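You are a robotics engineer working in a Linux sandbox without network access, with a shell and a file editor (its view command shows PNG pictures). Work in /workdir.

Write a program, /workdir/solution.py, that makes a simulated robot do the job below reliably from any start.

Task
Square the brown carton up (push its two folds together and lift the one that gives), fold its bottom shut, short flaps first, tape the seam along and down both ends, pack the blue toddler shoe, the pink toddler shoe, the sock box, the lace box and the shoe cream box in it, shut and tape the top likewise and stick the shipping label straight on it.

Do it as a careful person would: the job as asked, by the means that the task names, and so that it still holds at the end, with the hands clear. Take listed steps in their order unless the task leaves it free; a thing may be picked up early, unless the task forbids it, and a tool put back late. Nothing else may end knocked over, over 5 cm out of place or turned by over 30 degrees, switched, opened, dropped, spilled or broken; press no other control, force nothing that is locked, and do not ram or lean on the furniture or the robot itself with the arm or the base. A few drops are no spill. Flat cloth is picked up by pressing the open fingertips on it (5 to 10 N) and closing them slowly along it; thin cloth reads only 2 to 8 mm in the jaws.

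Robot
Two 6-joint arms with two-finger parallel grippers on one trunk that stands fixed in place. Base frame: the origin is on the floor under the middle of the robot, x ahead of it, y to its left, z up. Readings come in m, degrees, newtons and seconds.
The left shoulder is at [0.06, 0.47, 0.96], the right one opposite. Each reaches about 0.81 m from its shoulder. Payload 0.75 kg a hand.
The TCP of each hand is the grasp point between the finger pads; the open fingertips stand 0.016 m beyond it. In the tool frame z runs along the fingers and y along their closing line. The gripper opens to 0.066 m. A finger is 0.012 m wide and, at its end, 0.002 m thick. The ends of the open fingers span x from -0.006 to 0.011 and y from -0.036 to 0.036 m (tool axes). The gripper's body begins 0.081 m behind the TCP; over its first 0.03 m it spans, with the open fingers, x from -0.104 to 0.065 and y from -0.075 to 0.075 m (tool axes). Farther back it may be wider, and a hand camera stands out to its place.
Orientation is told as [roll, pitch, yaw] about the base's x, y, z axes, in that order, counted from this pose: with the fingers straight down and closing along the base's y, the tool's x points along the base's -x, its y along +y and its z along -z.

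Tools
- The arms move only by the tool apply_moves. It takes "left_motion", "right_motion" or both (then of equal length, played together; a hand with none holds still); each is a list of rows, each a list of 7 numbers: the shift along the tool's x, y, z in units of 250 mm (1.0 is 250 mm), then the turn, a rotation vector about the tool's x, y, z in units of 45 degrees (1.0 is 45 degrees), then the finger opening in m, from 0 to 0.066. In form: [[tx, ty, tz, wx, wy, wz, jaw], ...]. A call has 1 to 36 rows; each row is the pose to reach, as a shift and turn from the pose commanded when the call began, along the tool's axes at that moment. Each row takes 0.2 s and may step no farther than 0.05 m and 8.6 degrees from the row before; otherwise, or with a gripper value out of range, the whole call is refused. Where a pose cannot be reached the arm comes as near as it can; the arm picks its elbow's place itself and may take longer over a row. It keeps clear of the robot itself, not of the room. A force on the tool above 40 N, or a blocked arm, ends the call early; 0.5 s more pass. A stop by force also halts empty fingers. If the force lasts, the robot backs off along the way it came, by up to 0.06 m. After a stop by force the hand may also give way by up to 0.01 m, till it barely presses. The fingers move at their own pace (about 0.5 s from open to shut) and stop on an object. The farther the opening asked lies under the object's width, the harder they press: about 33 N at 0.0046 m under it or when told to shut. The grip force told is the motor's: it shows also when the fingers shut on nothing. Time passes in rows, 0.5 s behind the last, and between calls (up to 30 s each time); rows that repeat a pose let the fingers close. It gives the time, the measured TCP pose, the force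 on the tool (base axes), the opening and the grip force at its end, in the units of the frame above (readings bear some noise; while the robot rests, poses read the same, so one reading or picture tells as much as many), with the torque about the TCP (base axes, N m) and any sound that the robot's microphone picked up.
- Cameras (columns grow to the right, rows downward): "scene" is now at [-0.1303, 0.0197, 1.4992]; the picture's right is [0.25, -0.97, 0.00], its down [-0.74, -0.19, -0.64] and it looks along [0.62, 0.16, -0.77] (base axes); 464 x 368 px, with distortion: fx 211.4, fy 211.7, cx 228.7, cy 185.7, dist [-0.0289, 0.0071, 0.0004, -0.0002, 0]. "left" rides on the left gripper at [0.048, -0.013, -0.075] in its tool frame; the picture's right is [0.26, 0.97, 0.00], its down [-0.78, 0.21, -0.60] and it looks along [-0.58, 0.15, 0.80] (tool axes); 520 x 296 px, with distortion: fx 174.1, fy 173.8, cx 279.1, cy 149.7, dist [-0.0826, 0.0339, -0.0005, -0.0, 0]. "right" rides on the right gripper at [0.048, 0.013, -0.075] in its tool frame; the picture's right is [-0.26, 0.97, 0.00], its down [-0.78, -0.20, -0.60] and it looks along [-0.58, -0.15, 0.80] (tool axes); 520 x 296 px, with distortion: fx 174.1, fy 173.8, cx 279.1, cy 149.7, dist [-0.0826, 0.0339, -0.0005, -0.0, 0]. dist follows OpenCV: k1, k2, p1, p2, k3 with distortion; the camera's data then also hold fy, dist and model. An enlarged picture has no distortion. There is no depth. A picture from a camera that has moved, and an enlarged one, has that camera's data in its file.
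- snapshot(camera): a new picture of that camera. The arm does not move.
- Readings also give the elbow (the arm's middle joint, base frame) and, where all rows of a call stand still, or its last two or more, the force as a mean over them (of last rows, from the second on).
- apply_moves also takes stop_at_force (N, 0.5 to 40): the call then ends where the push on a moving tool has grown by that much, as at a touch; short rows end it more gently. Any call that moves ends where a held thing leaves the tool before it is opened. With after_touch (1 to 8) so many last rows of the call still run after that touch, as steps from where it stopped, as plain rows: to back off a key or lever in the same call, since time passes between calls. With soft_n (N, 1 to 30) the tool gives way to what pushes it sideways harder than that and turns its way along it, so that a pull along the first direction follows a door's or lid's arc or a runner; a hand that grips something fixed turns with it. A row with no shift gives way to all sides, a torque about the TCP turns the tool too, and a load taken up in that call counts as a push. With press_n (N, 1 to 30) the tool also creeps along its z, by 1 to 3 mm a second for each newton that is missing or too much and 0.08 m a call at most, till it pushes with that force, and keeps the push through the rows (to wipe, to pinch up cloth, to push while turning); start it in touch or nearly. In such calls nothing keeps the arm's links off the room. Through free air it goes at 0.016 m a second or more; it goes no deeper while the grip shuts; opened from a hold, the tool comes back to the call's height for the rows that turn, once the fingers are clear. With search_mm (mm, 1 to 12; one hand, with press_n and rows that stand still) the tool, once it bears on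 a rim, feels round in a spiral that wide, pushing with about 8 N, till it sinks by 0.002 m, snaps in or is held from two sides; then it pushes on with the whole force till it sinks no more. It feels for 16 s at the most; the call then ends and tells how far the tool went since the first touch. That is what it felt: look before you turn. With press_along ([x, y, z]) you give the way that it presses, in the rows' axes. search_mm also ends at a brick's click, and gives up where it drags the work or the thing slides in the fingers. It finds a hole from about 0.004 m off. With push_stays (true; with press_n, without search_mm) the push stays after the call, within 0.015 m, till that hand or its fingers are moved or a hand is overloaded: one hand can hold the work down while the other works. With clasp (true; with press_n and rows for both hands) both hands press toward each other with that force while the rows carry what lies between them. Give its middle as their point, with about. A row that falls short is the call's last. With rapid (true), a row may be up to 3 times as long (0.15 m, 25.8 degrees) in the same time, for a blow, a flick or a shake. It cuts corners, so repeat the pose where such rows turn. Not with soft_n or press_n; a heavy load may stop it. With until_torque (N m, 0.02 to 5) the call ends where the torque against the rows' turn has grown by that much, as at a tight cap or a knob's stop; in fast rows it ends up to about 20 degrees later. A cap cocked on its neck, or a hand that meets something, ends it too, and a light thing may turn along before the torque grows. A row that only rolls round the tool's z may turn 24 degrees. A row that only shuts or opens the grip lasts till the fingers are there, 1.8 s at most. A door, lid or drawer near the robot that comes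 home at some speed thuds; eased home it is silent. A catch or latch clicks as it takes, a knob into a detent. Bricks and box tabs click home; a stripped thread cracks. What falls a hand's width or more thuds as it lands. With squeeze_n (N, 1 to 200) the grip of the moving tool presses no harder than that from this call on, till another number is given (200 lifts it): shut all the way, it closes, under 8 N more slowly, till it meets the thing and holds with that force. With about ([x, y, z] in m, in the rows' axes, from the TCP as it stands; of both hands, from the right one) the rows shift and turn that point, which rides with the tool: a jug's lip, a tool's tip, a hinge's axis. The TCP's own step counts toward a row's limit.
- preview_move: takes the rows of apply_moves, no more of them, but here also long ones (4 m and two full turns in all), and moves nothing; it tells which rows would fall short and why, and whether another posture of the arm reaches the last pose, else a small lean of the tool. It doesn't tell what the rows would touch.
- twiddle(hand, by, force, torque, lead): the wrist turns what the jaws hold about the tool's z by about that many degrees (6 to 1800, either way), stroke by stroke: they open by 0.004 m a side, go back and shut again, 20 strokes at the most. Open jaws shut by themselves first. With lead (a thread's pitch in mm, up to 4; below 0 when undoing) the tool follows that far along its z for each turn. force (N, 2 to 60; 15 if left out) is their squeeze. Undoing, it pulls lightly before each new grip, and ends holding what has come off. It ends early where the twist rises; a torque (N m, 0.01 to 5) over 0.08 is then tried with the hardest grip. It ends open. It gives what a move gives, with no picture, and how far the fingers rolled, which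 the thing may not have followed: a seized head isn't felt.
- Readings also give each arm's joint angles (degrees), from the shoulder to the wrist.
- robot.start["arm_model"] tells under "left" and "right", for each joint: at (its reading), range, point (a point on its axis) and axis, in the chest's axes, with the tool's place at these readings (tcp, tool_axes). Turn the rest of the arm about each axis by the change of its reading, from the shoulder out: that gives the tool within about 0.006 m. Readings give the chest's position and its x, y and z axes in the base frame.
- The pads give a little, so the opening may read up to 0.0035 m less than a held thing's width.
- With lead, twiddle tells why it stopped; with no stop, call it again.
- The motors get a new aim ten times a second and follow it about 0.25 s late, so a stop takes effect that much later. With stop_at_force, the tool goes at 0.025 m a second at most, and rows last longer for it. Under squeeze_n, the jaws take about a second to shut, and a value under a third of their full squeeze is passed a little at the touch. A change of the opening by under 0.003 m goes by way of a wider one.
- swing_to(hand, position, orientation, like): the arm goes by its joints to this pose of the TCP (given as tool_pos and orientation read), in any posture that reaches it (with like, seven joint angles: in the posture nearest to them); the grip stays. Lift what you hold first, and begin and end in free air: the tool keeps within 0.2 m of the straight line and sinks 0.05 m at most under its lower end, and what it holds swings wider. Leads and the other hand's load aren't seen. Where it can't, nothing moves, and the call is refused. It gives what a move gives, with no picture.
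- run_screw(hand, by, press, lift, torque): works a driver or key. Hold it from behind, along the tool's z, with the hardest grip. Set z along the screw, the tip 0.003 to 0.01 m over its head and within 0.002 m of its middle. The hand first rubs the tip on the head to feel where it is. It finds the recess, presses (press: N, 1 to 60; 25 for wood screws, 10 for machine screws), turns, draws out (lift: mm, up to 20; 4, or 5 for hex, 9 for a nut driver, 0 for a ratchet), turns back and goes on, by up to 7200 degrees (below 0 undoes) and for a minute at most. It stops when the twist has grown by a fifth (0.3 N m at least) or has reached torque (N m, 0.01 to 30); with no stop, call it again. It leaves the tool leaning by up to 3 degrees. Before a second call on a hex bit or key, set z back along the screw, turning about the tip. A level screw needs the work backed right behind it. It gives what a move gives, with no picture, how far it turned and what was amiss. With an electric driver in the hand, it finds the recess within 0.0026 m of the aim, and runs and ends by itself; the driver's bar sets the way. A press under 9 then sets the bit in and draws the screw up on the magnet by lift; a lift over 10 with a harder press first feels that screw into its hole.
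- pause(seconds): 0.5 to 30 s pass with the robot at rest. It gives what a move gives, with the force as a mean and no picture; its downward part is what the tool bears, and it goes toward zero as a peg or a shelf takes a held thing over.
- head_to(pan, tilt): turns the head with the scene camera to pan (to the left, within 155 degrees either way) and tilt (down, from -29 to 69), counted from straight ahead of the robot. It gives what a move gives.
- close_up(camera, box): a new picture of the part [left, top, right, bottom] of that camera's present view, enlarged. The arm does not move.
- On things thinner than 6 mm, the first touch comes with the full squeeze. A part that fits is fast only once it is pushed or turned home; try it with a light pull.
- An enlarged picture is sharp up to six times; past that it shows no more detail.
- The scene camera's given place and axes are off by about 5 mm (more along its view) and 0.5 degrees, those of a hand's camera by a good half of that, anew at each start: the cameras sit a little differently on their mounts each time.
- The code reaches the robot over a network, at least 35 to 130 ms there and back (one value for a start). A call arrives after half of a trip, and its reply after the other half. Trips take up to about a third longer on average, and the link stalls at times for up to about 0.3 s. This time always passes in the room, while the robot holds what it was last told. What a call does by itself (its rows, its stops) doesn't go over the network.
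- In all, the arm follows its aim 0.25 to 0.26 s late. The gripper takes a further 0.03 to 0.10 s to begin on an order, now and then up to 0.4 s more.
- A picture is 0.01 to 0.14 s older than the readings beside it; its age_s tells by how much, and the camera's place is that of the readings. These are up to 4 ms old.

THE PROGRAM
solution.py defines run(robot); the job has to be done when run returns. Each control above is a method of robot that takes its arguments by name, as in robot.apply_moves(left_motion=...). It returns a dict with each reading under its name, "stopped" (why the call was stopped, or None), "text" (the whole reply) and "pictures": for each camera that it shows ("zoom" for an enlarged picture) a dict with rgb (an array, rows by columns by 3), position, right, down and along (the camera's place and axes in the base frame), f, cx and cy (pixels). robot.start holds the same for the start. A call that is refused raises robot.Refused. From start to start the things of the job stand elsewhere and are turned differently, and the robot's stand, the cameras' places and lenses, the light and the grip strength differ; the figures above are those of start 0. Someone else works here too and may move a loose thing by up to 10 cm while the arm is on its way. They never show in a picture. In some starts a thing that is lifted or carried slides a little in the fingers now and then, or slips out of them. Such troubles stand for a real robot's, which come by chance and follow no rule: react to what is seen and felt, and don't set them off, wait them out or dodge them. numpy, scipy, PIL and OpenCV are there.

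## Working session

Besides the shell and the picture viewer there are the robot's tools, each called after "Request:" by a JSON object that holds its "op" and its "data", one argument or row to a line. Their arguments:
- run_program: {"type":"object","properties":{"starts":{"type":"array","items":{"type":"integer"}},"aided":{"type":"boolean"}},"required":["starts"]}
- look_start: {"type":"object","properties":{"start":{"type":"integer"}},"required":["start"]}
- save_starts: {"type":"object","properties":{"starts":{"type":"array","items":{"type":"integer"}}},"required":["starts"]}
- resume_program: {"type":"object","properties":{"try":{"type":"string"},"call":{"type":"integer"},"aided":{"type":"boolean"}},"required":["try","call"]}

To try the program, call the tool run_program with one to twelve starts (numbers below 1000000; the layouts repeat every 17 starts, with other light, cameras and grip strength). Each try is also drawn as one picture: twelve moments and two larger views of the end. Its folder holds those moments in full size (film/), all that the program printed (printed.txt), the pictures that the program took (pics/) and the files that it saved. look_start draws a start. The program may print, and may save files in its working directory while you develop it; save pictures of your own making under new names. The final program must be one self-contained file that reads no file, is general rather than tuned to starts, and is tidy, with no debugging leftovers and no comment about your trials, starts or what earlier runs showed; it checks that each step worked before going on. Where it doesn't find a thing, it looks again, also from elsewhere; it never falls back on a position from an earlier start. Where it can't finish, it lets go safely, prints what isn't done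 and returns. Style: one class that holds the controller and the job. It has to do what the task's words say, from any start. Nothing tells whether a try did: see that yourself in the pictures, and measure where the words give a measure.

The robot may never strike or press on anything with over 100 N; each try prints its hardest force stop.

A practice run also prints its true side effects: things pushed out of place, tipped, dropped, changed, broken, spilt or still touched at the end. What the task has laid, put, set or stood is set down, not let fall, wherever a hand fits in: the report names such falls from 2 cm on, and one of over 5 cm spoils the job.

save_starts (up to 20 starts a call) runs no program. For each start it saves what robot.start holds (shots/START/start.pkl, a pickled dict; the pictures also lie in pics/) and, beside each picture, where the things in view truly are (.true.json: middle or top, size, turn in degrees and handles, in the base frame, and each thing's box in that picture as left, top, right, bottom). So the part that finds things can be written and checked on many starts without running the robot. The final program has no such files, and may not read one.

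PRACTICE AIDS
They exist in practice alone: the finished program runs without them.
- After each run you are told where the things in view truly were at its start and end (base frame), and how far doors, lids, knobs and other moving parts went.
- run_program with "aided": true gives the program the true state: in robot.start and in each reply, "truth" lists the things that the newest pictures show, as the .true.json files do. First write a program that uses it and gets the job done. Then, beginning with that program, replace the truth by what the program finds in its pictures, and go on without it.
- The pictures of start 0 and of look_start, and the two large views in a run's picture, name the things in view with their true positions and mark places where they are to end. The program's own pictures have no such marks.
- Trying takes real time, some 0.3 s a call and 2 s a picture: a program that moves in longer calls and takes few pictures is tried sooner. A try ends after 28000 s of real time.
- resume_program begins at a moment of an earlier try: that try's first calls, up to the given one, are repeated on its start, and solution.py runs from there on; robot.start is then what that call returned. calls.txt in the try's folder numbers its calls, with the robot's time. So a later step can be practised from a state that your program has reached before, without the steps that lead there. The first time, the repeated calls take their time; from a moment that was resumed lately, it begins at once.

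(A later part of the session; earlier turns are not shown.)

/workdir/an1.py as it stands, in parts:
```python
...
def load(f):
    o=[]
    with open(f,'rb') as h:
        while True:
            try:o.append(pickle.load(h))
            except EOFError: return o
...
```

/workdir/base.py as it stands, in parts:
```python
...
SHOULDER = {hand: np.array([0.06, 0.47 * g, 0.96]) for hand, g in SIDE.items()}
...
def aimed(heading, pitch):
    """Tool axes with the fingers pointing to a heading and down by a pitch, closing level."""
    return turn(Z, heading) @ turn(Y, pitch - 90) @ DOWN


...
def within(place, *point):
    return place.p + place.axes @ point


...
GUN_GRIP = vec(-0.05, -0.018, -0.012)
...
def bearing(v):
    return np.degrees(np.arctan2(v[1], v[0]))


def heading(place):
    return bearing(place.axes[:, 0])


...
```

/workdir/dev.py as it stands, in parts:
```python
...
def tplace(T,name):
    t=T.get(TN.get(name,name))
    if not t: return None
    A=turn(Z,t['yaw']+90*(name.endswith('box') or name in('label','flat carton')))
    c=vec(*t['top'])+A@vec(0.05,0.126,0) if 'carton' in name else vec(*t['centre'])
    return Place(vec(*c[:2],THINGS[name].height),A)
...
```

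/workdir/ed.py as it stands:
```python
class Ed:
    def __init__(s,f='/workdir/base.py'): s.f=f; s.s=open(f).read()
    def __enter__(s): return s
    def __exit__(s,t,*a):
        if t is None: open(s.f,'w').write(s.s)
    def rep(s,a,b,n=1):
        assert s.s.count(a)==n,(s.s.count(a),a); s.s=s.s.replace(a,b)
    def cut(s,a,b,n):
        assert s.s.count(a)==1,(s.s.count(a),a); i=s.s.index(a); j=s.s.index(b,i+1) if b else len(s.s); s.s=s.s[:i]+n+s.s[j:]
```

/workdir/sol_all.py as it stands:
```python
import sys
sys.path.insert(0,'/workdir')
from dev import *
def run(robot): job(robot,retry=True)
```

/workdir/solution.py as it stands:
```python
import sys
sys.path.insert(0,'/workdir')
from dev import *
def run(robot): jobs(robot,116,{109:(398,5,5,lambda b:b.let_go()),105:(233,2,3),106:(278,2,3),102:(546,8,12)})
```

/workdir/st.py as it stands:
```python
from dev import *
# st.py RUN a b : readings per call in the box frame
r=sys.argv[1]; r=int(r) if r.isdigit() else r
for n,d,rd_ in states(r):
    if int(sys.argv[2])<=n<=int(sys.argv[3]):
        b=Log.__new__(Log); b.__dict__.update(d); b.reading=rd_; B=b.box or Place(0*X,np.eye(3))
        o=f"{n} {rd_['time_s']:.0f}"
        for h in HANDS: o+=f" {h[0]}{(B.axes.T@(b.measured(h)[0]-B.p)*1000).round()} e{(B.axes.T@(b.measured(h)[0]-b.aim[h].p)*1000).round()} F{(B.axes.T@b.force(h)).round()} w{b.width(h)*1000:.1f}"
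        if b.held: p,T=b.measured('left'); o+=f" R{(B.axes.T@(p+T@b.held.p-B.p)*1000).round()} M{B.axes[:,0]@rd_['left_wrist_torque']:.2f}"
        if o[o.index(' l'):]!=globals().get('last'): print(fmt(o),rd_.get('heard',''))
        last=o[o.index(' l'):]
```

```bash
cd /workdir && cat > /tmp/g.py <<'EOF'
import sys; sys.path.insert(0,'/workdir')
from dev import *
import pickle
L=pickle.load(open('pics/lay.pkl','rb'))
for s in range(17):
    t=L[s]
    k=[n for n in t if 'gun' in n][0]
    o=t[k]
    try:
        pl=o if hasattr(o,'axes') else tplace(o)
        h=within(pl,*GUN_GRIP); print(s,np.round(pl.p[:2],3),round(heading(pl)),np.round(h[:2],3),round(np.linalg.norm(h-SHOULDER['left']),3),end=' | ')
    except Exception as e: print(s,o)
EOF
python /tmp/g.py | cut -c1-1500; grep -c draw_near base.py
```

```text
0 {'name': 'red tape gun', 'centre': [0.497, 0.693, 0.769], 'size': [0.307, 0.125, 0.058], 'yaw': 29.0, 'tilt': 0, 'foot_top_z': [0.74, 0.798], 'handles': [[0.424, 0.632, 0.769]]}
1 {'name': 'red tape gun', 'centre': [0.359, 0.44, 0.769], 'size': [0.307, 0.125, 0.058], 'yaw': 15.0, 'tilt': 0, 'foot_top_z': [0.74, 0.798], 'handles': [[0.273, 0.399, 0.769]]}
2 {'name': 'red tape gun', 'centre': [0.491, 0.549, 0.769], 'size': [0.307, 0.125, 0.058], 'yaw': 23.0, 'tilt': 0, 'foot_top_z': [0.74, 0.798], 'handles': [[0.412, 0.496, 0.769]]}
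3 {'name': 'red tape gun', 'centre': [0.48, 0.433, 0.769], 'size': [0.307, 0.125, 0.058], 'yaw': -2.0, 'tilt': 0, 'foot_top_z': [0.74, 0.798], 'handles': [[0.386, 0.42, 0.769]], 'box': [298, 59, 385, 179]}
4 {'name': 'red tape gun', 'centre': [0.436, 0.541, 0.769], 'size': [0.307, 0.125, 0.058], 'yaw': -12.0, 'tilt': 0, 'foot_top_z': [0.74, 0.798], 'handles': [[0.341, 0.544, 0.769]]}
5 {'name': 'red tape gun', 'centre': [0.461, 0.42, 0.769], 'size': [0.307, 0.125, 0.058], 'yaw': 2.0, 'tilt': 0, 'foot_top_z': [0.74, 0.798], 'handles': [[0.368, 0.399, 0.769]]}
3Traceback (most recent call last):
  File "/tmp/g.py", line 7, in <module>
    k=[n for n in t if 'gun' in n][0]
      ~~~~~~~~~~~~~~~~~~~~~~~~~~~~^^^
IndexError: list index out of range
```

Request:
{"op": "resume_program", "data": {
  "try": "116_start109",
  "call": 398,
  "aided": true
}}

```text
start 109: the program ran to its end; ended at 825 s after 34 calls; force stops 1, the hardest at 48 N; side effects: pk carton back bottom is still touched; pk carton front bottom is still touched; picture: runs/121_start109/film.png
truly, at the start (base frame, m): blue toddler shoe middle [0.529, -0.207, 0.781], turned 62.0 degrees; brown carton inside top [0.308, 0.236, 0.828], turned -79.0 degrees; pink toddler shoe middle [0.385, -0.258, 0.781], turned 82.0 degrees; sock box middle [0.285, -0.205, 0.756], turned -87.0 degrees; lace box middle [0.354, -0.109, 0.752], turned -67.0 degrees; shoe cream box middle [0.264, -0.335, 0.757], turned -14.0 degrees; shipping label middle [0.653, 0.347, 0.815], turned -121.0 degrees; brown carton left wall middle [0.348, 0.286, 0.749], turned to 2.0 degrees (shut 90.0, open 0.0); brown carton left bottom flap middle [0.255, 0.267, 0.749], turned to 0.0 degrees (shut 90.0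, open 0.0); brown carton back bottom flap middle [0.293, 0.06, 0.752], turned to 0.0 degrees (shut 90.0, open 0.0); brown carton left top flap middle [0.441, 0.304, 0.749], turned to 0.0 degrees (shut 90.0, open 0.0); brown carton front bottom flap middle [0.259, 0.227, 0.742], turned to 0.0 degrees (shut 90.0, open 0.0); brown carton front top flap middle [0.453, 0.266, 0.742], turned to 0.0 degrees (shut 90.0, open 0.0); brown carton back wall middle [0.39, 0.08, 0.752], turned to 178.0 degrees (shut 90.0, open 0.0); brown carton back top flap middle [0.487, 0.099, 0.752], turned to 0.0 degrees (shut 90.0, open 0.0); carton leaflet middle [0.713, -0.015, 0.873], turned -88.0 degrees
truly, at the end (base frame, m): brown carton middle [0.306, 0.133, 0.88], turned -136.0 degrees; blue toddler shoe middle [0.529, -0.207, 0.781], turned 62.0 degrees; brown carton inside top [0.367, 0.07, 0.929], turned -136.0 degrees; pink toddler shoe middle [0.412, -0.403, 0.781], turned -8.0 degrees; sock box middle [0.355, -0.232, 0.756], turned 95.0 degrees; lace box middle [0.594, -0.383, 0.752], turned -2.0 degrees; shoe cream box middle [0.264, -0.335, 0.757], turned -14.0 degrees; shipping label middle [0.653, 0.347, 0.815], turned -121.0 degrees; brown carton front bottom flap middle [0.336, 0.102, 0.936], turned to 88.0 degrees (shut 90.0, open 0.0); brown carton left bottom flap middle [0.429, 0.129, 0.931], turned to 89.7 degrees (shut 90.0, open 0.0); brown carton back bottom flap middle [0.399, 0.041, 0.934], turned to 90.0 degrees (shut 90.0, open 0.0); brown carton left wall middle [0.459, 0.159, 0.879], turned to 91.1 degrees (shut 90.0, open 0.0); brown carton right bottom flap middle [0.307, 0.014, 0.931], turned to 89.7 degrees (shut 90.0, open 0.0); brown carton back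 wall middle [0.429, 0.01, 0.879], turned to 88.9 degrees (shut 90.0, open 0.0); brown carton right wall middle [0.276, -0.016, 0.879], turned to 91.1 degrees (shut 90.0, open 0.0); brown carton front top flap middle [0.299, 0.141, 0.782], turned to -12.9 degrees (shut 90.0, open 0.0)
truly, parts that move: brown carton left wall turns from 90 (shut) to 0 (open) degrees: 2 at the start, 2 to 91.1 on the way, 91.1 at the end; brown carton left bottom flap turns from 90 (shut) to 0 (open) degrees: 0 at the start, 0 to 90 on the way, 89.7 at the end; brown carton back bottom flap turns from 90 (shut) to 0 (open) degrees: 0 at the start, 0 to 90.3 on the way, 90 at the end; brown carton left top flap turns from 90 (shut) to 0 (open) degrees: 0 at the start, 0 to 0 on the way, 0 at the end; brown carton front bottom flap turns from 90 (shut) to 0 (open) degrees: 0 at the start, 0 to 90.3 on the way, 88 at the end; brown carton front top flap turns from 90 (shut) to 0 (open) degrees: 0 at the start, -12.9 to 1.6 on the way, -12.9 at the end; brown carton back wall turns from 90 (shut) to 0 (open) degrees: 178 at the start, 88.3 to 178 on the way, 88.9 at the end; brown carton back top flap turns from 90 (shut) to 0 (open) degrees: 0 at the start, 0 to 0.7 on the way, 0.3 at the end
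ERR RuntimeError('stopped in row 6 (left hand): the force on 432
```

```bash
cd /workdir && ./lg 121 25 | cut -c1-220
```

```text
121_start109
== 5 @407
berr[-1 6]-1 [73 56 87 54] [416] level box[350 90 939] -47 tilt0 rack91 l89 r88 f52 b55 L e[2 0 0] F[-4 -1 -0] w0 R e[-17 -7 -9] F[1 -8 0] w0
[418] long box[350 90 939] -46 tilt0 rack91 l90 r90 f90 b90 L e[4 1 9] F[0 -1 21] w0 R e[-6 2 12] F[-2 6 22] w0
[421] held box[350 90 939] -46 tilt0 rack91 l90 r90 f89 b90 L e[-1 0 2] F[0 -1 -2] w0 R e[1 2 13] F[1 -2 21] w66
STOP 432 stopped in row 6 (left hand): the force on the tool passed its limit at 48 N (the readings
ERR RuntimeError('stopped in row 6 (left hand): the force on the tool passed its limit at 48 N (the readings are from after the stop); the commanded pose is now the measured one') ['seal:1476', 'fetch_gun:1373', 'slide_g
```

```bash
cd /workdir && python st.py 121 422 432 | cut -c1-200; ls runs/121_start109/film; tail -12 runs/121_start109/calls.txt | cut -c1-100; sed -n '/^def states/,/^def /p' dev.py; sed -n '/^def sheet/,/^def /p' dev.py; cat zc.py
```

```text
422 810 l[-249 183 304] e[-1 2 2] F[-1 -0 -1] w0.0 r[10 29 23] e[1 2 13] F[-1 -1 20] w65.6 
423 812 l[-249 183 305] e[-2 1 3] F[1 -0 -3] w0.0 r[10 29 23] e[0 2 13] F[0 -1 20] w65.6 
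426 815 l[-248 183 304] e[0 1 2] F[1 -1 2] w0.0 r[10 29 23] e[0 2 13] F[-1 -2 21] w65.6 
427 816 l[-247 183 303] e[1 1 1] F[-1 1 1] w0.0 r[10 29 23] e[0 2 13] F[-0 -1 21] w65.6 
430 822 l[-96 132 37] e[-5 -1 -2] F[1 0 2] w54.4 r[10 29 23] e[0 2 13] F[0 -1 20] w65.6 
431 823 l[-97 132 36] e[-5 -1 -3] F[1 1 2] w54.4 r[10 29 23] e[0 2 13] F[-0 -0 21] w65.6 
432 824 l[-69 131 15] e[0 0 0] F[-3 0 7] w54.1 r[11 30 22] e[0 0 0] F[-0 -1 2] w65.6 
00_756s.png
01_756s.png
02_764s.png
03_764s.png
04_764s.png
05_764s.png
06_797s.png
07_797s.png
08_797s.png
09_797s.png
10_825s.png
11_825s.png
421 807.1 s close_up
422 810.5 s apply_moves
423 811.7 s pause
424 811.8 s close_up
425 812.4 s close_up
426 815.2 s apply_moves
427 816.4 s pause
428 816.4 s close_up
429 817.0 s close_up
430 821.6 s apply_moves
431 822.8 s pause
432 824.5 s apply_moves
def states(run):
    o=[]
    with open(glob.glob(rundir(run)+'/state*.pkl')[0],'rb') as f:
        try:
            while True: o.append(pickle.load(f))
        except EOFError: return o
class Dry:
    dry=1
    class Refused(Exception): pass
    def __init__(s,start=14,reading=None):
        s.start=pickle.load(open(f'/workdir/shots/{start}/start.pkl','rb')); s.start.update(reading or {}); s.start={k:v for k,v in s.start.items() if k!='heard' and 'reach' not in k}; s.start['stopped']=None; s.r=dict(s.start)
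    ymax=0
    def put(s,h,p,R,q):
        if h=='left': s.ymax=max(s.ymax,0.5+0.3*np.sin(np.radians(-q[1]))*np.sin(np.radians(q[0])),(p+HAND@R.T)[:,1].max(),forward(h,q)[2][4][0][1]+0.04)
        s.r=dict(s.r); s.r[h+'_tool_pos']=list(p); s.r[h+'_orientation']=Rot.from_matrix(R@DOWN).as_euler('xyz',degrees=True); s.r[h+'_joint angles']=np.insert(q,2,0)
    def swing_to(s,hand,position,orientation,like):
        p,R=vec(*position),Rot.from_euler('xyz',orientation,degrees=True).as_matrix()@DOWN; s.put(hand,p,R,nearest(hand,p,R,np.delete(like,2))); return s.r
    def apply_moves(s,**k):
        for h in HANDS:
            if h+'_motion' in k:
                p0=np.array(s.r[h+'_tool_pos']); R0=Rot.from_euler('xyz',s.r[h+'_orientation'],degrees=True).as_matrix()@DOWN; q=np.delete(s.r[h+'_joint angles'],2)
                for w in np.array(k[h+'_motion']):
                    p=p0+R0@w[:3]*0.25; R=R0@Rot.from_rotvec(w[3:6]*45,degrees=True).as_matrix(); q=nearest(h,p,R,q)
                s.put(h,p,R,q); s.r[h+'_gripper_width']=w[6]
                if os.environ.get('Q'): print('  q',h[0],q.astype(int))
        return s.r
    def pause(s,**k): return s.r
    def head_to(s,**k): return dict(s.r,pictures=s.start['pictures'])
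    def snapshot(s,camera): return {'pictures':s.start['pictures']}
    def close_up(s,camera,box): return {'pictures':{'zoom':s.start['pictures'][camera]}}
def true_carton(T):
def sheet(ims,cols,w):
    ims=[cv2.resize(i,(w,int(w*.8)),interpolation=cv2.INTER_AREA) for i in ims]; ims+=[ims[0]*0]*(-len(ims)%cols)
    save(np.vstack([np.hstack(ims[i:i+cols]) for i in range(0,len(ims),cols)]))

TN={'blue shoe':'blue toddler shoe','pink shoe':'pink toddler shoe','label':'shipping label','tape gun':'red tape gun','flat carton':'brown carton inside'}
def tplace(T,name):
from dev import *
# zc.py cols width RUNstart:call,call ... : zoom pictures by call number
ims=[]
for a in sys.argv[3:]:
    r,cl=a.split(':'); r=r if '_' in r else f'{r[:3]}_start{r[3:]}'
    ns=[int(l.split()[0]) for l in open(rundir(r)+'/calls.txt') if 'close_up' in l]; fs=zooms(r); ns=ns[len(ns)-len(fs):]
    for c in cl.split(','):
        n,f=[(n,f) for n,f in zip(ns,fs) if n>=int(c)][0]; im=rd(f); cv2.putText(im,f'{r[9:]}:{n}',(5,25),0,0.9,(255,0,0),2); ims.append(im)
sheet(ims,int(sys.argv[1]),int(sys.argv[2]))
```

View /workdir/runs/121_start109/film.png

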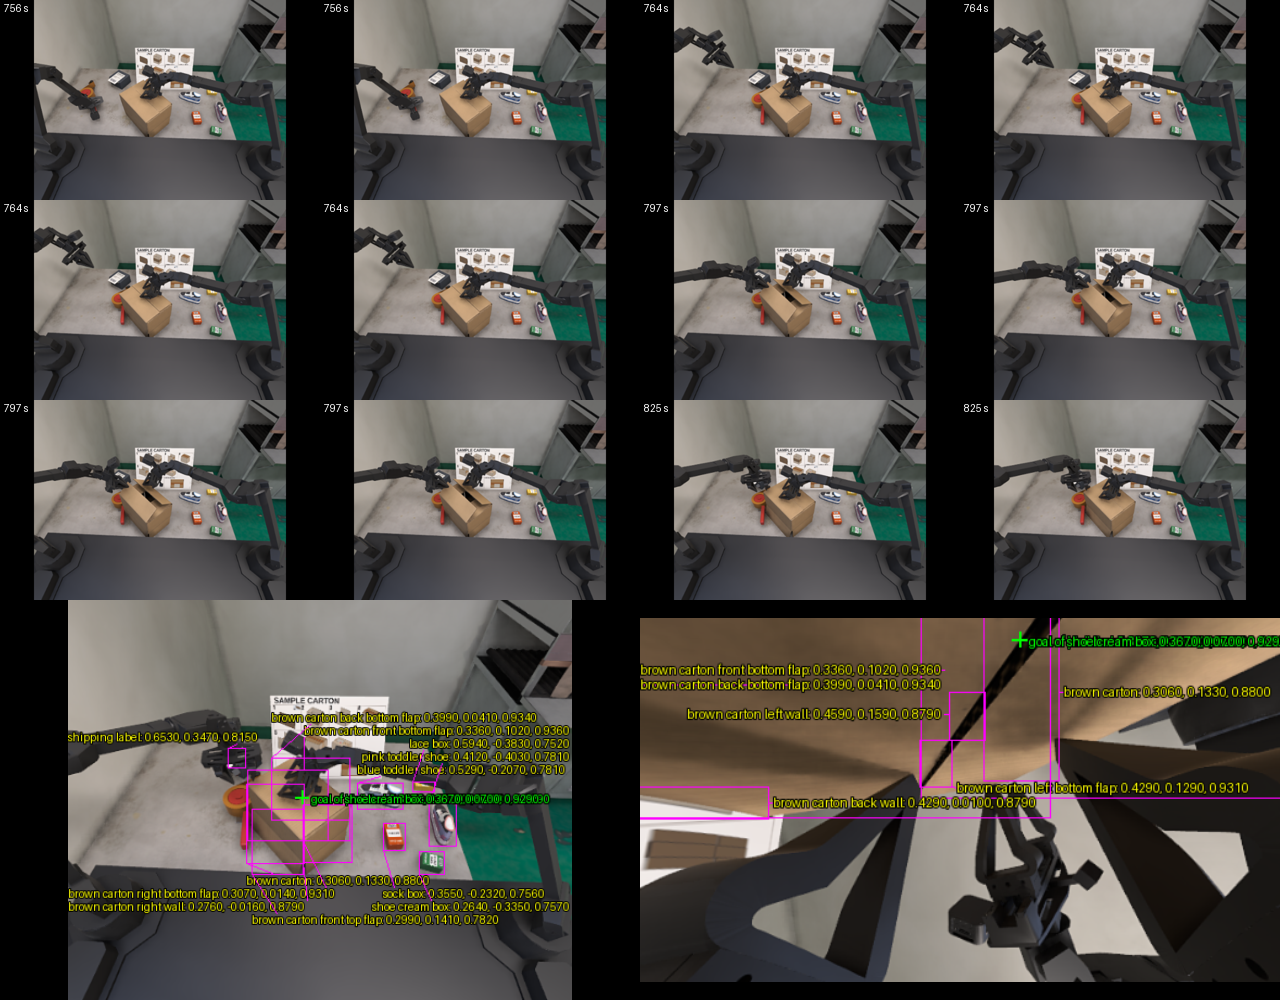

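```bash
cd /workdir && cat > /tmp/e1.py <<'EOF'
from ed import Ed
with Ed() as e:
    e.rep('if handle[0] < 0.25 or np.linalg','if handle[0] < 0.25 or handle[1] < 0.34 or np.linalg')
    e.rep('aimed(bearing(point - SHOULDER[hand]), 75), 0.025','aimed(bearing(point - SHOULDER[hand]), 70), 0.025')
EOF
PYTHONPATH=/workdir python /tmp/e1.py; export OMP_NUM_THREADS=1; python dryall.py 2>&1 | tail -8 | cut -c1-200; cp sol_all.py solution.py; cp base.py base_r122.py; python - <<'EOF'
import pickle
L=pickle.load(open('pics/lay.pkl','rb'))
print([(s,o['handles'][0][:2]) for s in range(17) for n,o in L[s].items() if 'gun' in n])
EOF
```

```text
[5] ERR wall shut and tape its top 0.019
[13] ERR wall shut and tape its top 0.013
[14] ERR wall shut and tape its top 0.008
dry done
[(0, [0.424, 0.632]), (1, [0.273, 0.399]), (2, [0.412, 0.496]), (3, [0.386, 0.42]), (4, [0.341, 0.544]), (5, [0.368, 0.399]), (7, [0.387, 0.492]), (9, [0.457, 0.404]), (10, [0.285, 0.476]), (11, [0.355, 0.527]), (12, [0.397, 0.544]), (13, [0.485, 0.412]), (14, [0.385, 0.376]), (16, [0.317, 0.514])]
```

Request:
{"op": "run_program", "data": {
  "starts": [105,110,108,102,107,111,114,116],
  "aided": true
}}

```text
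start 105: the program ran to its end; ended at 1589 s after 880 calls; force stops 0; side effects: shoe cream box was let fall 2 cm into its place; picture: runs/122_start105/film.png
truly, at the start (base frame, m): blue toddler shoe middle [0.499, -0.211, 0.781], turned 2.0 degrees; brown carton inside top [0.295, 0.211, 0.828], turned -85.0 degrees; pink toddler shoe middle [0.491, -0.3, 0.781], turned 4.0 degrees; sock box middle [0.32, -0.298, 0.756], turned 142.0 degrees; lace box middle [0.56, -0.055, 0.752], turned -84.0 degrees; shoe cream box middle [0.395, -0.426, 0.757], turned 134.0 degrees; shipping label middle [0.7, 0.3, 0.815], turned -104.0 degrees; brown carton back bottom flap middle [0.261, 0.037, 0.752], turned to 0.0 degrees (shut 90.0, open 0.0); brown carton front bottom flap middle [0.246, 0.206, 0.742], turned to 0.0 degrees (shut 90.0, open 0.0); brown carton back wall middle [0.359, 0.046, 0.752], turned to 178.0 degrees (shut 90.0, open 0.0); brown carton left bottom flap middle [0.246, 0.247, 0.749], turned to 0.0 degrees (shut 90.0, open 0.0); brown carton left wall middle [0.341, 0.255, 0.749], turned to 2.0 degrees (shut 90.0, open 0.0); brown carton back top flap middle [0.458, 0.055, 0.752], turned to 0.0 degrees (shut 90.0, open 0.0); brown carton front top flap middle [0.443, 0.224, 0.742], turned to 0.0 degrees (shut 90.0, open 0.0); brown carton left top flap middle [0.435, 0.263, 0.749], turned to 0.0 degrees (shut 90.0, open 0.0)
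truly, at the end (base frame, m): brown carton middle [0.438, -0.05, 0.797], turned -114.0 degrees; shipping label middle [0.7, 0.299, 0.815], turned -104.0 degrees
truly, parts that move: brown carton back bottom flap turns from 90 (shut) to 0 (open) degrees: 0 at the start, 0 to 90.3 on the way, 90 at the end; brown carton front bottom flap turns from 90 (shut) to 0 (open) degrees: 0 at the start, 0 to 90.3 on the way, 90 at the end; brown carton back wall turns from 90 (shut) to 0 (open) degrees: 178 at the start, 45 to 178 on the way, 90.3 at the end; brown carton left bottom flap turns from 90 (shut) to 0 (open) degrees: 0 at the start, -6.1 to 104.1 on the way, 89.7 at the end; brown carton left wall turns from 90 (shut) to 0 (open) degrees: 2 at the start, 2 to 135 on the way, 89.7 at the end; brown carton back top flap turns from 90 (shut) to 0 (open) degrees: 0 at the start, -2.7 to 90.3 on the way, 90 at the end; brown carton front top flap turns from 90 (shut) to 0 (open) degrees: 0 at the start, -1.5 to 90.3 on the way, 87.7 at the end; brown carton left top flap turns from 90 (shut) to 0 (open) degrees: 0 at the start, -5.9 to 108.5 on the way, 89.7 at the end
ERR RuntimeError('step 17') [] 880

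start 110: the program ran to its end; ended at 706 s after 436 calls; force stops 0; side effects: none; picture: runs/122_start110/film.png
truly, at the start (base frame, m): blue toddler shoe middle [0.275, -0.291, 0.781], turned 180.0 degrees; brown carton inside top [0.421, 0.277, 0.828], turned -100.0 degrees; pink toddler shoe middle [0.538, -0.223, 0.781], turned -116.0 degrees; sock box middle [0.354, -0.202, 0.756], turned 101.0 degrees; lace box middle [0.338, -0.096, 0.752], turned -157.0 degrees; shoe cream box middle [0.44, -0.072, 0.757], turned 133.0 degrees; shipping label middle [0.697, 0.328, 0.815], turned -101.0 degrees; brown carton right bottom flap middle [0.341, 0.077, 0.745], turned to -0.0 degrees (shut 90.0, open 0.0); brown carton right wall middle [0.435, 0.061, 0.745], turned to 2.0 degrees (shut 90.0, open 0.0); brown carton back bottom flap middle [0.344, 0.117, 0.752], turned to 0.0 degrees (shut 90.0, open 0.0); brown carton back wall middle [0.441, 0.101, 0.752], turned to 178.0 degrees (shut 90.0, open 0.0); brown carton left bottom flap middle [0.383, 0.324, 0.749], turned to 0.0 degrees (shut 90.0, open 0.0); brown carton front bottom flap middle [0.372, 0.285, 0.742], turned to 0.0 degrees (shut 90.0, open 0.0); brown carton back top flap middle [0.539, 0.084, 0.752], turned to 0.0 degrees (shut 90.0, open 0.0); brown carton left wall middle [0.476, 0.308, 0.749], turned to 2.0 degrees (shut 90.0, open 0.0); brown carton left top flap middle [0.57, 0.292, 0.749], turned to 0.0 degrees (shut 90.0, open 0.0)
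truly, at the end (base frame, m): brown carton middle [0.383, 0.089, 0.742], turned -90.0 degrees; blue toddler shoe middle [0.275, -0.291, 0.781], turned 180.0 degrees; brown carton inside top [0.333, 0.089, 0.828], turned -90.0 degrees; pink toddler shoe middle [0.538, -0.223, 0.781], turned -116.0 degrees; sock box middle [0.354, -0.203, 0.756], turned 101.0 degrees; lace box middle [0.466, -0.371, 0.752], turned 88.0 degrees; shoe cream box middle [0.577, -0.369, 0.757], turned 98.0 degrees; shipping label middle [0.697, 0.328, 0.815], turned -101.0 degrees
truly, parts that move: brown carton right bottom flap turns from 90 (shut) to 0 (open) degrees: -0 at the start, -0.1 to -0 on the way, -0.1 at the end; brown carton right wall turns from 90 (shut) to 0 (open) degrees: 2 at the start, 2 to 44.4 on the way, 44.4 at the end; brown carton back bottom flap turns from 90 (shut) to 0 (open) degrees: 0 at the start, 0 to 0.2 on the way, 0.2 at the end; brown carton back wall turns from 90 (shut) to 0 (open) degrees: 178 at the start, 135.6 to 178 on the way, 166.6 at the end; brown carton left bottom flap turns from 90 (shut) to 0 (open) degrees: 0 at the start, 0 to 0.1 on the way, 0.1 at the end; brown carton front bottom flap turns from 90 (shut) to 0 (open) degrees: 0 at the start, 0 to 0 on the way, 0 at the end; brown carton back top flap turns from 90 (shut) to 0 (open) degrees: 0 at the start, 0 to 0.1 on the way, 0.1 at the end; brown carton left wall turns from 90 (shut) to 0 (open) degrees: 2 at the start, 2 to 44.4 on the way, 13.4 at the end
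ERR RuntimeError('step 2') [] 436

start 108: the program ran to its end; ended at 1546 s after 826 calls; force stops 0; side effects: none; picture: runs/122_start108/film.png
truly, at the start (base frame, m): blue toddler shoe middle [0.424, -0.117, 0.781], turned -14.0 degrees; brown carton inside top [0.289, 0.258, 0.828], turned -81.0 degrees; pink toddler shoe middle [0.46, -0.252, 0.781], turned -144.0 degrees; sock box middle [0.317, -0.343, 0.756], turned 38.0 degrees; lace box middle [0.28, -0.112, 0.752], turned -105.0 degrees; shoe cream box middle [0.321, -0.211, 0.757], turned 111.0 degrees; shipping label middle [0.694, 0.284, 0.815], turned -53.0 degrees; brown carton left wall middle [0.332, 0.305, 0.749], turned to 2.0 degrees (shut 90.0, open 0.0); brown carton back wall middle [0.363, 0.098, 0.752], turned to 178.0 degrees (shut 90.0, open 0.0); brown carton left top flap middle [0.426, 0.319, 0.749], turned to 0.0 degrees (shut 90.0, open 0.0); brown carton front top flap middle [0.436, 0.28, 0.742], turned to 0.0 degrees (shut 90.0, open 0.0); brown carton back bottom flap middle [0.266, 0.083, 0.752], turned to 0.0 degrees (shut 90.0, open 0.0); brown carton back top flap middle [0.461, 0.112, 0.752], turned to 0.0 degrees (shut 90.0, open 0.0); brown carton left bottom flap middle [0.238, 0.291, 0.749], turned to 0.0 degrees (shut 90.0, open 0.0); brown carton front bottom flap middle [0.24, 0.251, 0.742], turned to 0.0 degrees (shut 90.0, open 0.0); carton leaflet middle [0.693, -0.141, 0.873], turned -84.0 degrees
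truly, at the end (base frame, m): brown carton middle [0.439, -0.042, 0.797], turned -114.0 degrees; shipping label middle [0.32, 0.009, 0.855], turned 156.0 degrees
truly, parts that move: brown carton left wall turns from 90 (shut) to 0 (open) degrees: 2 at the start, 2 to 135 on the way, 89.6 at the end; brown carton back wall turns from 90 (shut) to 0 (open) degrees: 178 at the start, 45 to 178 on the way, 90.4 at the end; brown carton left top flap turns from 90 (shut) to 0 (open) degrees: 0 at the start, -6.2 to 105.1 on the way, 89.8 at the end; brown carton front top flap turns from 90 (shut) to 0 (open) degrees: 0 at the start, 0 to 90.3 on the way, 90.1 at the end; brown carton back bottom flap turns from 90 (shut) to 0 (open) degrees: 0 at the start, 0 to 90.3 on the way, 90 at the end; brown carton back top flap turns from 90 (shut) to 0 (open) degrees: 0 at the start, -2.9 to 90.3 on the way, 90 at the end; brown carton left bottom flap turns from 90 (shut) to 0 (open) degrees: 0 at the start, -6 to 108.4 on the way, 89.7 at the end; brown carton front bottom flap turns from 90 (shut) to 0 (open) degrees: 0 at the start, 0 to 90.3 on the way, 90 at the end
END 826

start 102: the program ran to its end; ended at 1461 s after 815 calls; force stops 2, the hardest at 45 N; side effects: none; picture: runs/122_start102/film.png
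truly, at the start (base frame, m): blue toddler shoe middle [0.463, 0.081, 0.781], turned 6.0 degrees; brown carton inside top [0.348, 0.396, 0.828], turned -81.0 degrees; pink toddler shoe middle [0.462, -0.056, 0.781], turned 153.0 degrees; sock box middle [0.281, -0.082, 0.756], turned -96.0 degrees; lace box middle [0.292, 0.024, 0.752], turned -105.0 degrees; shoe cream box middle [0.337, -0.174, 0.757], turned -76.0 degrees; shipping label middle [0.694, 0.45, 0.815], turned -61.0 degrees; brown carton left wall middle [0.391, 0.444, 0.749], turned to 2.0 degrees (shut 90.0, open 0.0); brown carton left bottom flap middle [0.297, 0.429, 0.749], turned to 0.0 degrees (shut 90.0, open 0.0); brown carton front bottom flap middle [0.3, 0.389, 0.742], turned to 0.0 degrees (shut 90.0, open 0.0); brown carton back wall middle [0.423, 0.236, 0.752], turned to 178.0 degrees (shut 90.0, open 0.0); brown carton left top flap middle [0.485, 0.458, 0.749], turned to 0.0 degrees (shut 90.0, open 0.0); brown carton back bottom flap middle [0.325, 0.221, 0.752], turned to 0.0 degrees (shut 90.0, open 0.0); brown carton front top flap middle [0.495, 0.419, 0.742], turned to 0.0 degrees (shut 90.0, open 0.0); brown carton back top flap middle [0.521, 0.251, 0.752], turned to 0.0 degrees (shut 90.0, open 0.0)
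truly, at the end (base frame, m): brown carton middle [0.449, 0.121, 0.797], turned -132.0 degrees; blue toddler shoe middle [0.397, 0.119, 0.789], turned 47.0 degrees; brown carton inside top [0.384, 0.18, 0.748], turned -132.0 degrees; pink toddler shoe middle [0.34, -0.014, 0.763], turned 157.0 degrees; sock box middle [0.416, -0.26, 0.756], turned -48.0 degrees; lace box middle [0.291, -0.175, 0.752], turned -162.0 degrees; shoe cream box middle [0.333, -0.261, 0.757], turned 93.0 degrees; shipping label middle [0.694, 0.45, 0.815], turned -61.0 degrees; brown carton back top flap middle [0.321, 0.237, 0.897], turned to 0.4 degrees (shut 90.0, open 0.0); brown carton left top flap middle [0.47, 0.273, 0.893], turned to 0.0 degrees (shut 90.0, open 0.0)
truly, parts that move: brown carton left wall turns from 90 (shut) to 0 (open) degrees: 2 at the start, 2 to 135 on the way, 89.9 at the end; brown carton left bottom flap turns from 90 (shut) to 0 (open) degrees: 0 at the start, -4.8 to 103.6 on the way, 89.7 at the end; brown carton front bottom flap turns from 90 (shut) to 0 (open) degrees: 0 at the start, 0 to 90.3 on the way, 90 at the end; brown carton back wall turns from 90 (shut) to 0 (open) degrees: 178 at the start, 45 to 178 on the way, 90.1 at the end; brown carton left top flap turns from 90 (shut) to 0 (open) degrees: 0 at the start, 0 to 0 on the way, 0 at the end; brown carton back bottom flap turns from 90 (shut) to 0 (open) degrees: 0 at the start, 0 to 90.3 on the way, 89.7 at the end; brown carton front top flap turns from 90 (shut) to 0 (open) degrees: 0 at the start, -3.4 to 3.3 on the way, 1.5 at the end; brown carton back top flap turns from 90 (shut) to 0 (open) degrees: 0 at the start, -1 to 2.9 on the way, 0.4 at the end
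ERR RuntimeError('step 10') [] 815

start 107: the program ran to its end; ended at 896 s after 526 calls; force stops 0; side effects: none; picture: runs/122_start107/film.png
truly, at the start (base frame, m): blue toddler shoe middle [0.448, -0.239, 0.781], turned -15.0 degrees; brown carton inside top [0.302, 0.15, 0.828], turned -100.0 degrees; pink toddler shoe middle [0.497, -0.408, 0.781], turned -12.0 degrees; sock box middle [0.275, -0.193, 0.756], turned -127.0 degrees; lace box middle [0.562, -0.118, 0.752], turned 93.0 degrees; shoe cream box middle [0.253, -0.393, 0.757], turned -78.0 degrees; shipping label middle [0.608, 0.234, 0.815], turned -89.0 degrees; brown carton back wall middle [0.322, -0.026, 0.752], turned to 178.0 degrees (shut 90.0, open 0.0); brown carton back top flap middle [0.419, -0.043, 0.752], turned to 0.0 degrees (shut 90.0, open 0.0); brown carton left wall middle [0.357, 0.181, 0.749], turned to 2.0 degrees (shut 90.0, open 0.0); brown carton left bottom flap middle [0.264, 0.197, 0.749], turned to 0.0 degrees (shut 90.0, open 0.0); brown carton back bottom flap middle [0.224, -0.009, 0.752], turned to 0.0 degrees (shut 90.0, open 0.0); brown carton front bottom flap middle [0.253, 0.158, 0.742], turned to 0.0 degrees (shut 90.0, open 0.0); brown carton left top flap middle [0.451, 0.165, 0.749], turned to 0.0 degrees (shut 90.0, open 0.0); brown carton front top flap middle [0.448, 0.125, 0.742], turned to 0.0 degrees (shut 90.0, open 0.0); red tape gun middle [0.461, 0.42, 0.769], turned 2.0 degrees
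truly, at the end (base frame, m): brown carton middle [0.286, 0.007, 0.742], turned -93.0 degrees; blue toddler shoe middle [0.543, -0.289, 0.781], turned 177.0 degrees; brown carton inside top [0.236, 0.01, 0.828], turned -93.0 degrees; pink toddler shoe middle [0.497, -0.408, 0.781], turned -12.0 degrees; sock box middle [0.345, -0.485, 0.756], turned 11.0 degrees; lace box middle [0.495, -0.502, 0.752], turned 75.0 degrees; shoe cream box middle [0.243, -0.473, 0.757], turned -81.0 degrees; shipping label middle [0.608, 0.234, 0.815], turned -89.0 degrees
truly, parts that move: brown carton back wall turns from 90 (shut) to 0 (open) degrees: 178 at the start, 170.8 to 178 on the way, 178 at the end; brown carton back top flap turns from 90 (shut) to 0 (open) degrees: 0 at the start, -0.2 to 1 on the way, -0.2 at the end; brown carton left wall turns from 90 (shut) to 0 (open) degrees: 2 at the start, 2 to 9.2 on the way, 2 at the end; brown carton left bottom flap turns from 90 (shut) to 0 (open) degrees: 0 at the start, -0.6 to 0.3 on the way, -0.4 at the end; brown carton back bottom flap turns from 90 (shut) to 0 (open) degrees: 0 at the start, -0.5 to 1 on the way, -0.5 at the end; brown carton front bottom flap turns from 90 (shut) to 0 (open) degrees: 0 at the start, 0 to 0.7 on the way, 0.6 at the end; brown carton left top flap turns from 90 (shut) to 0 (open) degrees: 0 at the start, -0.2 to 0 on the way, -0 at the end; brown carton front top flap turns from 90 (shut) to 0 (open) degrees: 0 at the start, 0 to 0.5 on the way, 0.4 at the end
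ERR RuntimeError('step 2') [] 526

start 111: the program ran to its end; ended at 1553 s after 831 calls; force stops 0; side effects: none; picture: runs/122_start111/film.png
truly, at the start (base frame, m): blue toddler shoe middle [0.382, -0.22, 0.781], turned 162.0 degrees; brown carton inside top [0.298, 0.174, 0.828], turned -90.0 degrees; pink toddler shoe middle [0.535, -0.395, 0.781], turned 141.0 degrees; sock box middle [0.386, -0.485, 0.756], turned 104.0 degrees; lace box middle [0.382, -0.374, 0.752], turned 151.0 degrees; shoe cream box middle [0.272, -0.373, 0.757], turned 166.0 degrees; shipping label middle [0.654, 0.247, 0.815], turned -70.0 degrees; brown carton back wall middle [0.348, 0.004, 0.752], turned to 178.0 degrees (shut 90.0, open 0.0); brown carton back bottom flap middle [0.249, 0.004, 0.752], turned to 0.0 degrees (shut 90.0, open 0.0); brown carton back top flap middle [0.447, 0.004, 0.752], turned to 0.0 degrees (shut 90.0, open 0.0); brown carton right wall middle [0.348, -0.036, 0.745], turned to 2.0 degrees (shut 90.0, open 0.0); brown carton left wall middle [0.347, 0.214, 0.749], turned to 2.0 degrees (shut 90.0, open 0.0); brown carton front bottom flap middle [0.248, 0.173, 0.742], turned to 0.0 degrees (shut 90.0, open 0.0); brown carton front top flap middle [0.446, 0.174, 0.742], turned to 0.0 degrees (shut 90.0, open 0.0); brown carton left bottom flap middle [0.252, 0.214, 0.749], turned to 0.0 degrees (shut 90.0, open 0.0); brown carton left top flap middle [0.442, 0.214, 0.749], turned to 0.0 degrees (shut 90.0, open 0.0)
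truly, at the end (base frame, m): brown carton middle [0.441, -0.049, 0.797], turned -115.0 degrees; shipping label middle [0.316, 0.006, 0.855], turned 155.0 degrees
truly, parts that move: brown carton back wall turns from 90 (shut) to 0 (open) degrees: 178 at the start, 45 to 178 on the way, 90.4 at the end; brown carton back bottom flap turns from 90 (shut) to 0 (open) degrees: 0 at the start, 0 to 90.3 on the way, 90 at the end; brown carton back top flap turns from 90 (shut) to 0 (open) degrees: 0 at the start, -2.3 to 90.3 on the way, 90 at the end; brown carton right wall turns from 90 (shut) to 0 (open) degrees: 2 at the start, 2 to 135 on the way, 89.6 at the end; brown carton left wall turns from 90 (shut) to 0 (open) degrees: 2 at the start, 2 to 135 on the way, 89.6 at the end; brown carton front bottom flap turns from 90 (shut) to 0 (open) degrees: 0 at the start, 0 to 90.3 on the way, 90 at the end; brown carton front top flap turns from 90 (shut) to 0 (open) degrees: 0 at the start, -1 to 90.3 on the way, 88.2 at the end; brown carton left bottom flap turns from 90 (shut) to 0 (open) degrees: 0 at the start, -6.4 to 104.7 on the way, 89.7 at the end
END 831

start 114: the program ran to its end; ended at 960 s after 612 calls; force stops 0; side effects: none; picture: runs/122_start114/film.png
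truly, at the start (base frame, m): blue toddler shoe middle [0.465, -0.113, 0.781], turned -20.0 degrees; brown carton inside top [0.474, 0.224, 0.828], turned -96.0 degrees; pink toddler shoe middle [0.575, -0.229, 0.781], turned -9.0 degrees; sock box middle [0.344, -0.234, 0.756], turned -98.0 degrees; lace box middle [0.505, -0.342, 0.752], turned -143.0 degrees; shoe cream box middle [0.369, -0.321, 0.757], turned -152.0 degrees; shipping label middle [0.759, 0.303, 0.815], turned -58.0 degrees; brown carton back bottom flap middle [0.409, 0.06, 0.752], turned to 0.0 degrees (shut 90.0, open 0.0); brown carton front bottom flap middle [0.425, 0.229, 0.742], turned to 0.0 degrees (shut 90.0, open 0.0); brown carton left bottom flap middle [0.433, 0.268, 0.749], turned to 0.0 degrees (shut 90.0, open 0.0); brown carton back wall middle [0.507, 0.05, 0.752], turned to 178.0 degrees (shut 90.0, open 0.0); brown carton left wall middle [0.528, 0.259, 0.749], turned to 2.0 degrees (shut 90.0, open 0.0); brown carton back top flap middle [0.606, 0.041, 0.752], turned to 0.0 degrees (shut 90.0, open 0.0); brown carton front top flap middle [0.622, 0.21, 0.742], turned to 0.0 degrees (shut 90.0, open 0.0); brown carton left top flap middle [0.622, 0.25, 0.749], turned to 0.0 degrees (shut 90.0, open 0.0)
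truly, at the end (base frame, m): brown carton middle [0.31, 0.104, 0.742], turned -89.0 degrees; blue toddler shoe middle [0.432, -0.403, 0.781], turned -1.0 degrees; brown carton inside top [0.26, 0.104, 0.828], turned -89.0 degrees; pink toddler shoe middle [0.515, -0.237, 0.781], turned 169.0 degrees; sock box middle [0.582, -0.137, 0.756], turned -13.0 degrees; lace box middle [0.561, -0.351, 0.752], turned 50.0 degrees; shoe cream box middle [0.301, -0.383, 0.757], turned -15.0 degrees; shipping label middle [0.759, 0.303, 0.815], turned -58.0 degrees
truly, parts that move: brown carton back bottom flap turns from 90 (shut) to 0 (open) degrees: 0 at the start, 0 to 1.7 on the way, 0.1 at the end; brown carton front bottom flap turns from 90 (shut) to 0 (open) degrees: 0 at the start, 0 to 0.3 on the way, 0.2 at the end; brown carton left bottom flap turns from 90 (shut) to 0 (open) degrees: 0 at the start, 0 to 0.1 on the way, 0.1 at the end; brown carton back wall turns from 90 (shut) to 0 (open) degrees: 178 at the start, 170.2 to 178 on the way, 178 at the end; brown carton left wall turns from 90 (shut) to 0 (open) degrees: 2 at the start, 2 to 9.8 on the way, 2 at the end; brown carton back top flap turns from 90 (shut) to 0 (open) degrees: 0 at the start, 0 to 0.4 on the way, 0.4 at the end; brown carton front top flap turns from 90 (shut) to 0 (open) degrees: 0 at the start, 0 to 0.2 on the way, 0.1 at the end; brown carton left top flap turns from 90 (shut) to 0 (open) degrees: 0 at the start, 0 to 0.2 on the way, 0.2 at the end
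ERR RuntimeError('step 2') [] 612

start 116: the program ran to its end; ended at 1540 s after 802 calls; force stops 0; side effects: none; picture: runs/122_start116/film.png
truly, at the start (base frame, m): blue toddler shoe middle [0.444, -0.457, 0.781], turned 1.0 degrees; brown carton inside top [0.405, 0.13, 0.828], turned -90.0 degrees; pink toddler shoe middle [0.594, -0.331, 0.781], turned -108.0 degrees; sock box middle [0.459, -0.301, 0.756], turned 68.0 degrees; lace box middle [0.327, -0.352, 0.752], turned -81.0 degrees; shoe cream box middle [0.485, -0.392, 0.757], turned -89.0 degrees; shipping label middle [0.685, 0.235, 0.815], turned -90.0 degrees; brown carton left bottom flap middle [0.36, 0.17, 0.749], turned to 0.0 degrees (shut 90.0, open 0.0); brown carton back bottom flap middle [0.356, -0.04, 0.752], turned to 0.0 degrees (shut 90.0, open 0.0); brown carton front bottom flap middle [0.356, 0.13, 0.742], turned to 0.0 degrees (shut 90.0, open 0.0); brown carton left wall middle [0.455, 0.17, 0.749], turned to 2.0 degrees (shut 90.0, open 0.0); brown carton back wall middle [0.455, -0.04, 0.752], turned to 178.0 degrees (shut 90.0, open 0.0); brown carton left top flap middle [0.55, 0.17, 0.749], turned to 0.0 degrees (shut 90.0, open 0.0); brown carton front top flap middle [0.554, 0.13, 0.742], turned to 0.0 degrees (shut 90.0, open 0.0); brown carton back top flap middle [0.554, -0.04, 0.752], turned to 0.0 degrees (shut 90.0, open 0.0); red tape gun middle [0.474, 0.409, 0.769], turned 10.0 degrees
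truly, at the end (base frame, m): brown carton middle [0.438, -0.044, 0.797], turned -116.0 degrees; shipping label middle [0.321, 0.02, 0.855], turned 151.0 degrees
truly, parts that move: brown carton left bottom flap turns from 90 (shut) to 0 (open) degrees: 0 at the start, -6.1 to 107.5 on the way, 89.7 at the end; brown carton back bottom flap turns from 90 (shut) to 0 (open) degrees: 0 at the start, -1.5 to 90.3 on the way, 90 at the end; brown carton front bottom flap turns from 90 (shut) to 0 (open) degrees: 0 at the start, -1.5 to 90.3 on the way, 90 at the end; brown carton left wall turns from 90 (shut) to 0 (open) degrees: 2 at the start, 2 to 135 on the way, 89.8 at the end; brown carton back wall turns from 90 (shut) to 0 (open) degrees: 178 at the start, 45 to 178 on the way, 90.2 at the end; brown carton left top flap turns from 90 (shut) to 0 (open) degrees: 0 at the start, -6.5 to 105.5 on the way, 89.8 at the end; brown carton front top flap turns from 90 (shut) to 0 (open) degrees: 0 at the start, 0 to 90.3 on the way, 90.1 at the end; brown carton back top flap turns from 90 (shut) to 0 (open) degrees: 0 at the start, 0 to 90.3 on the way, 90 at the end
END 802
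```

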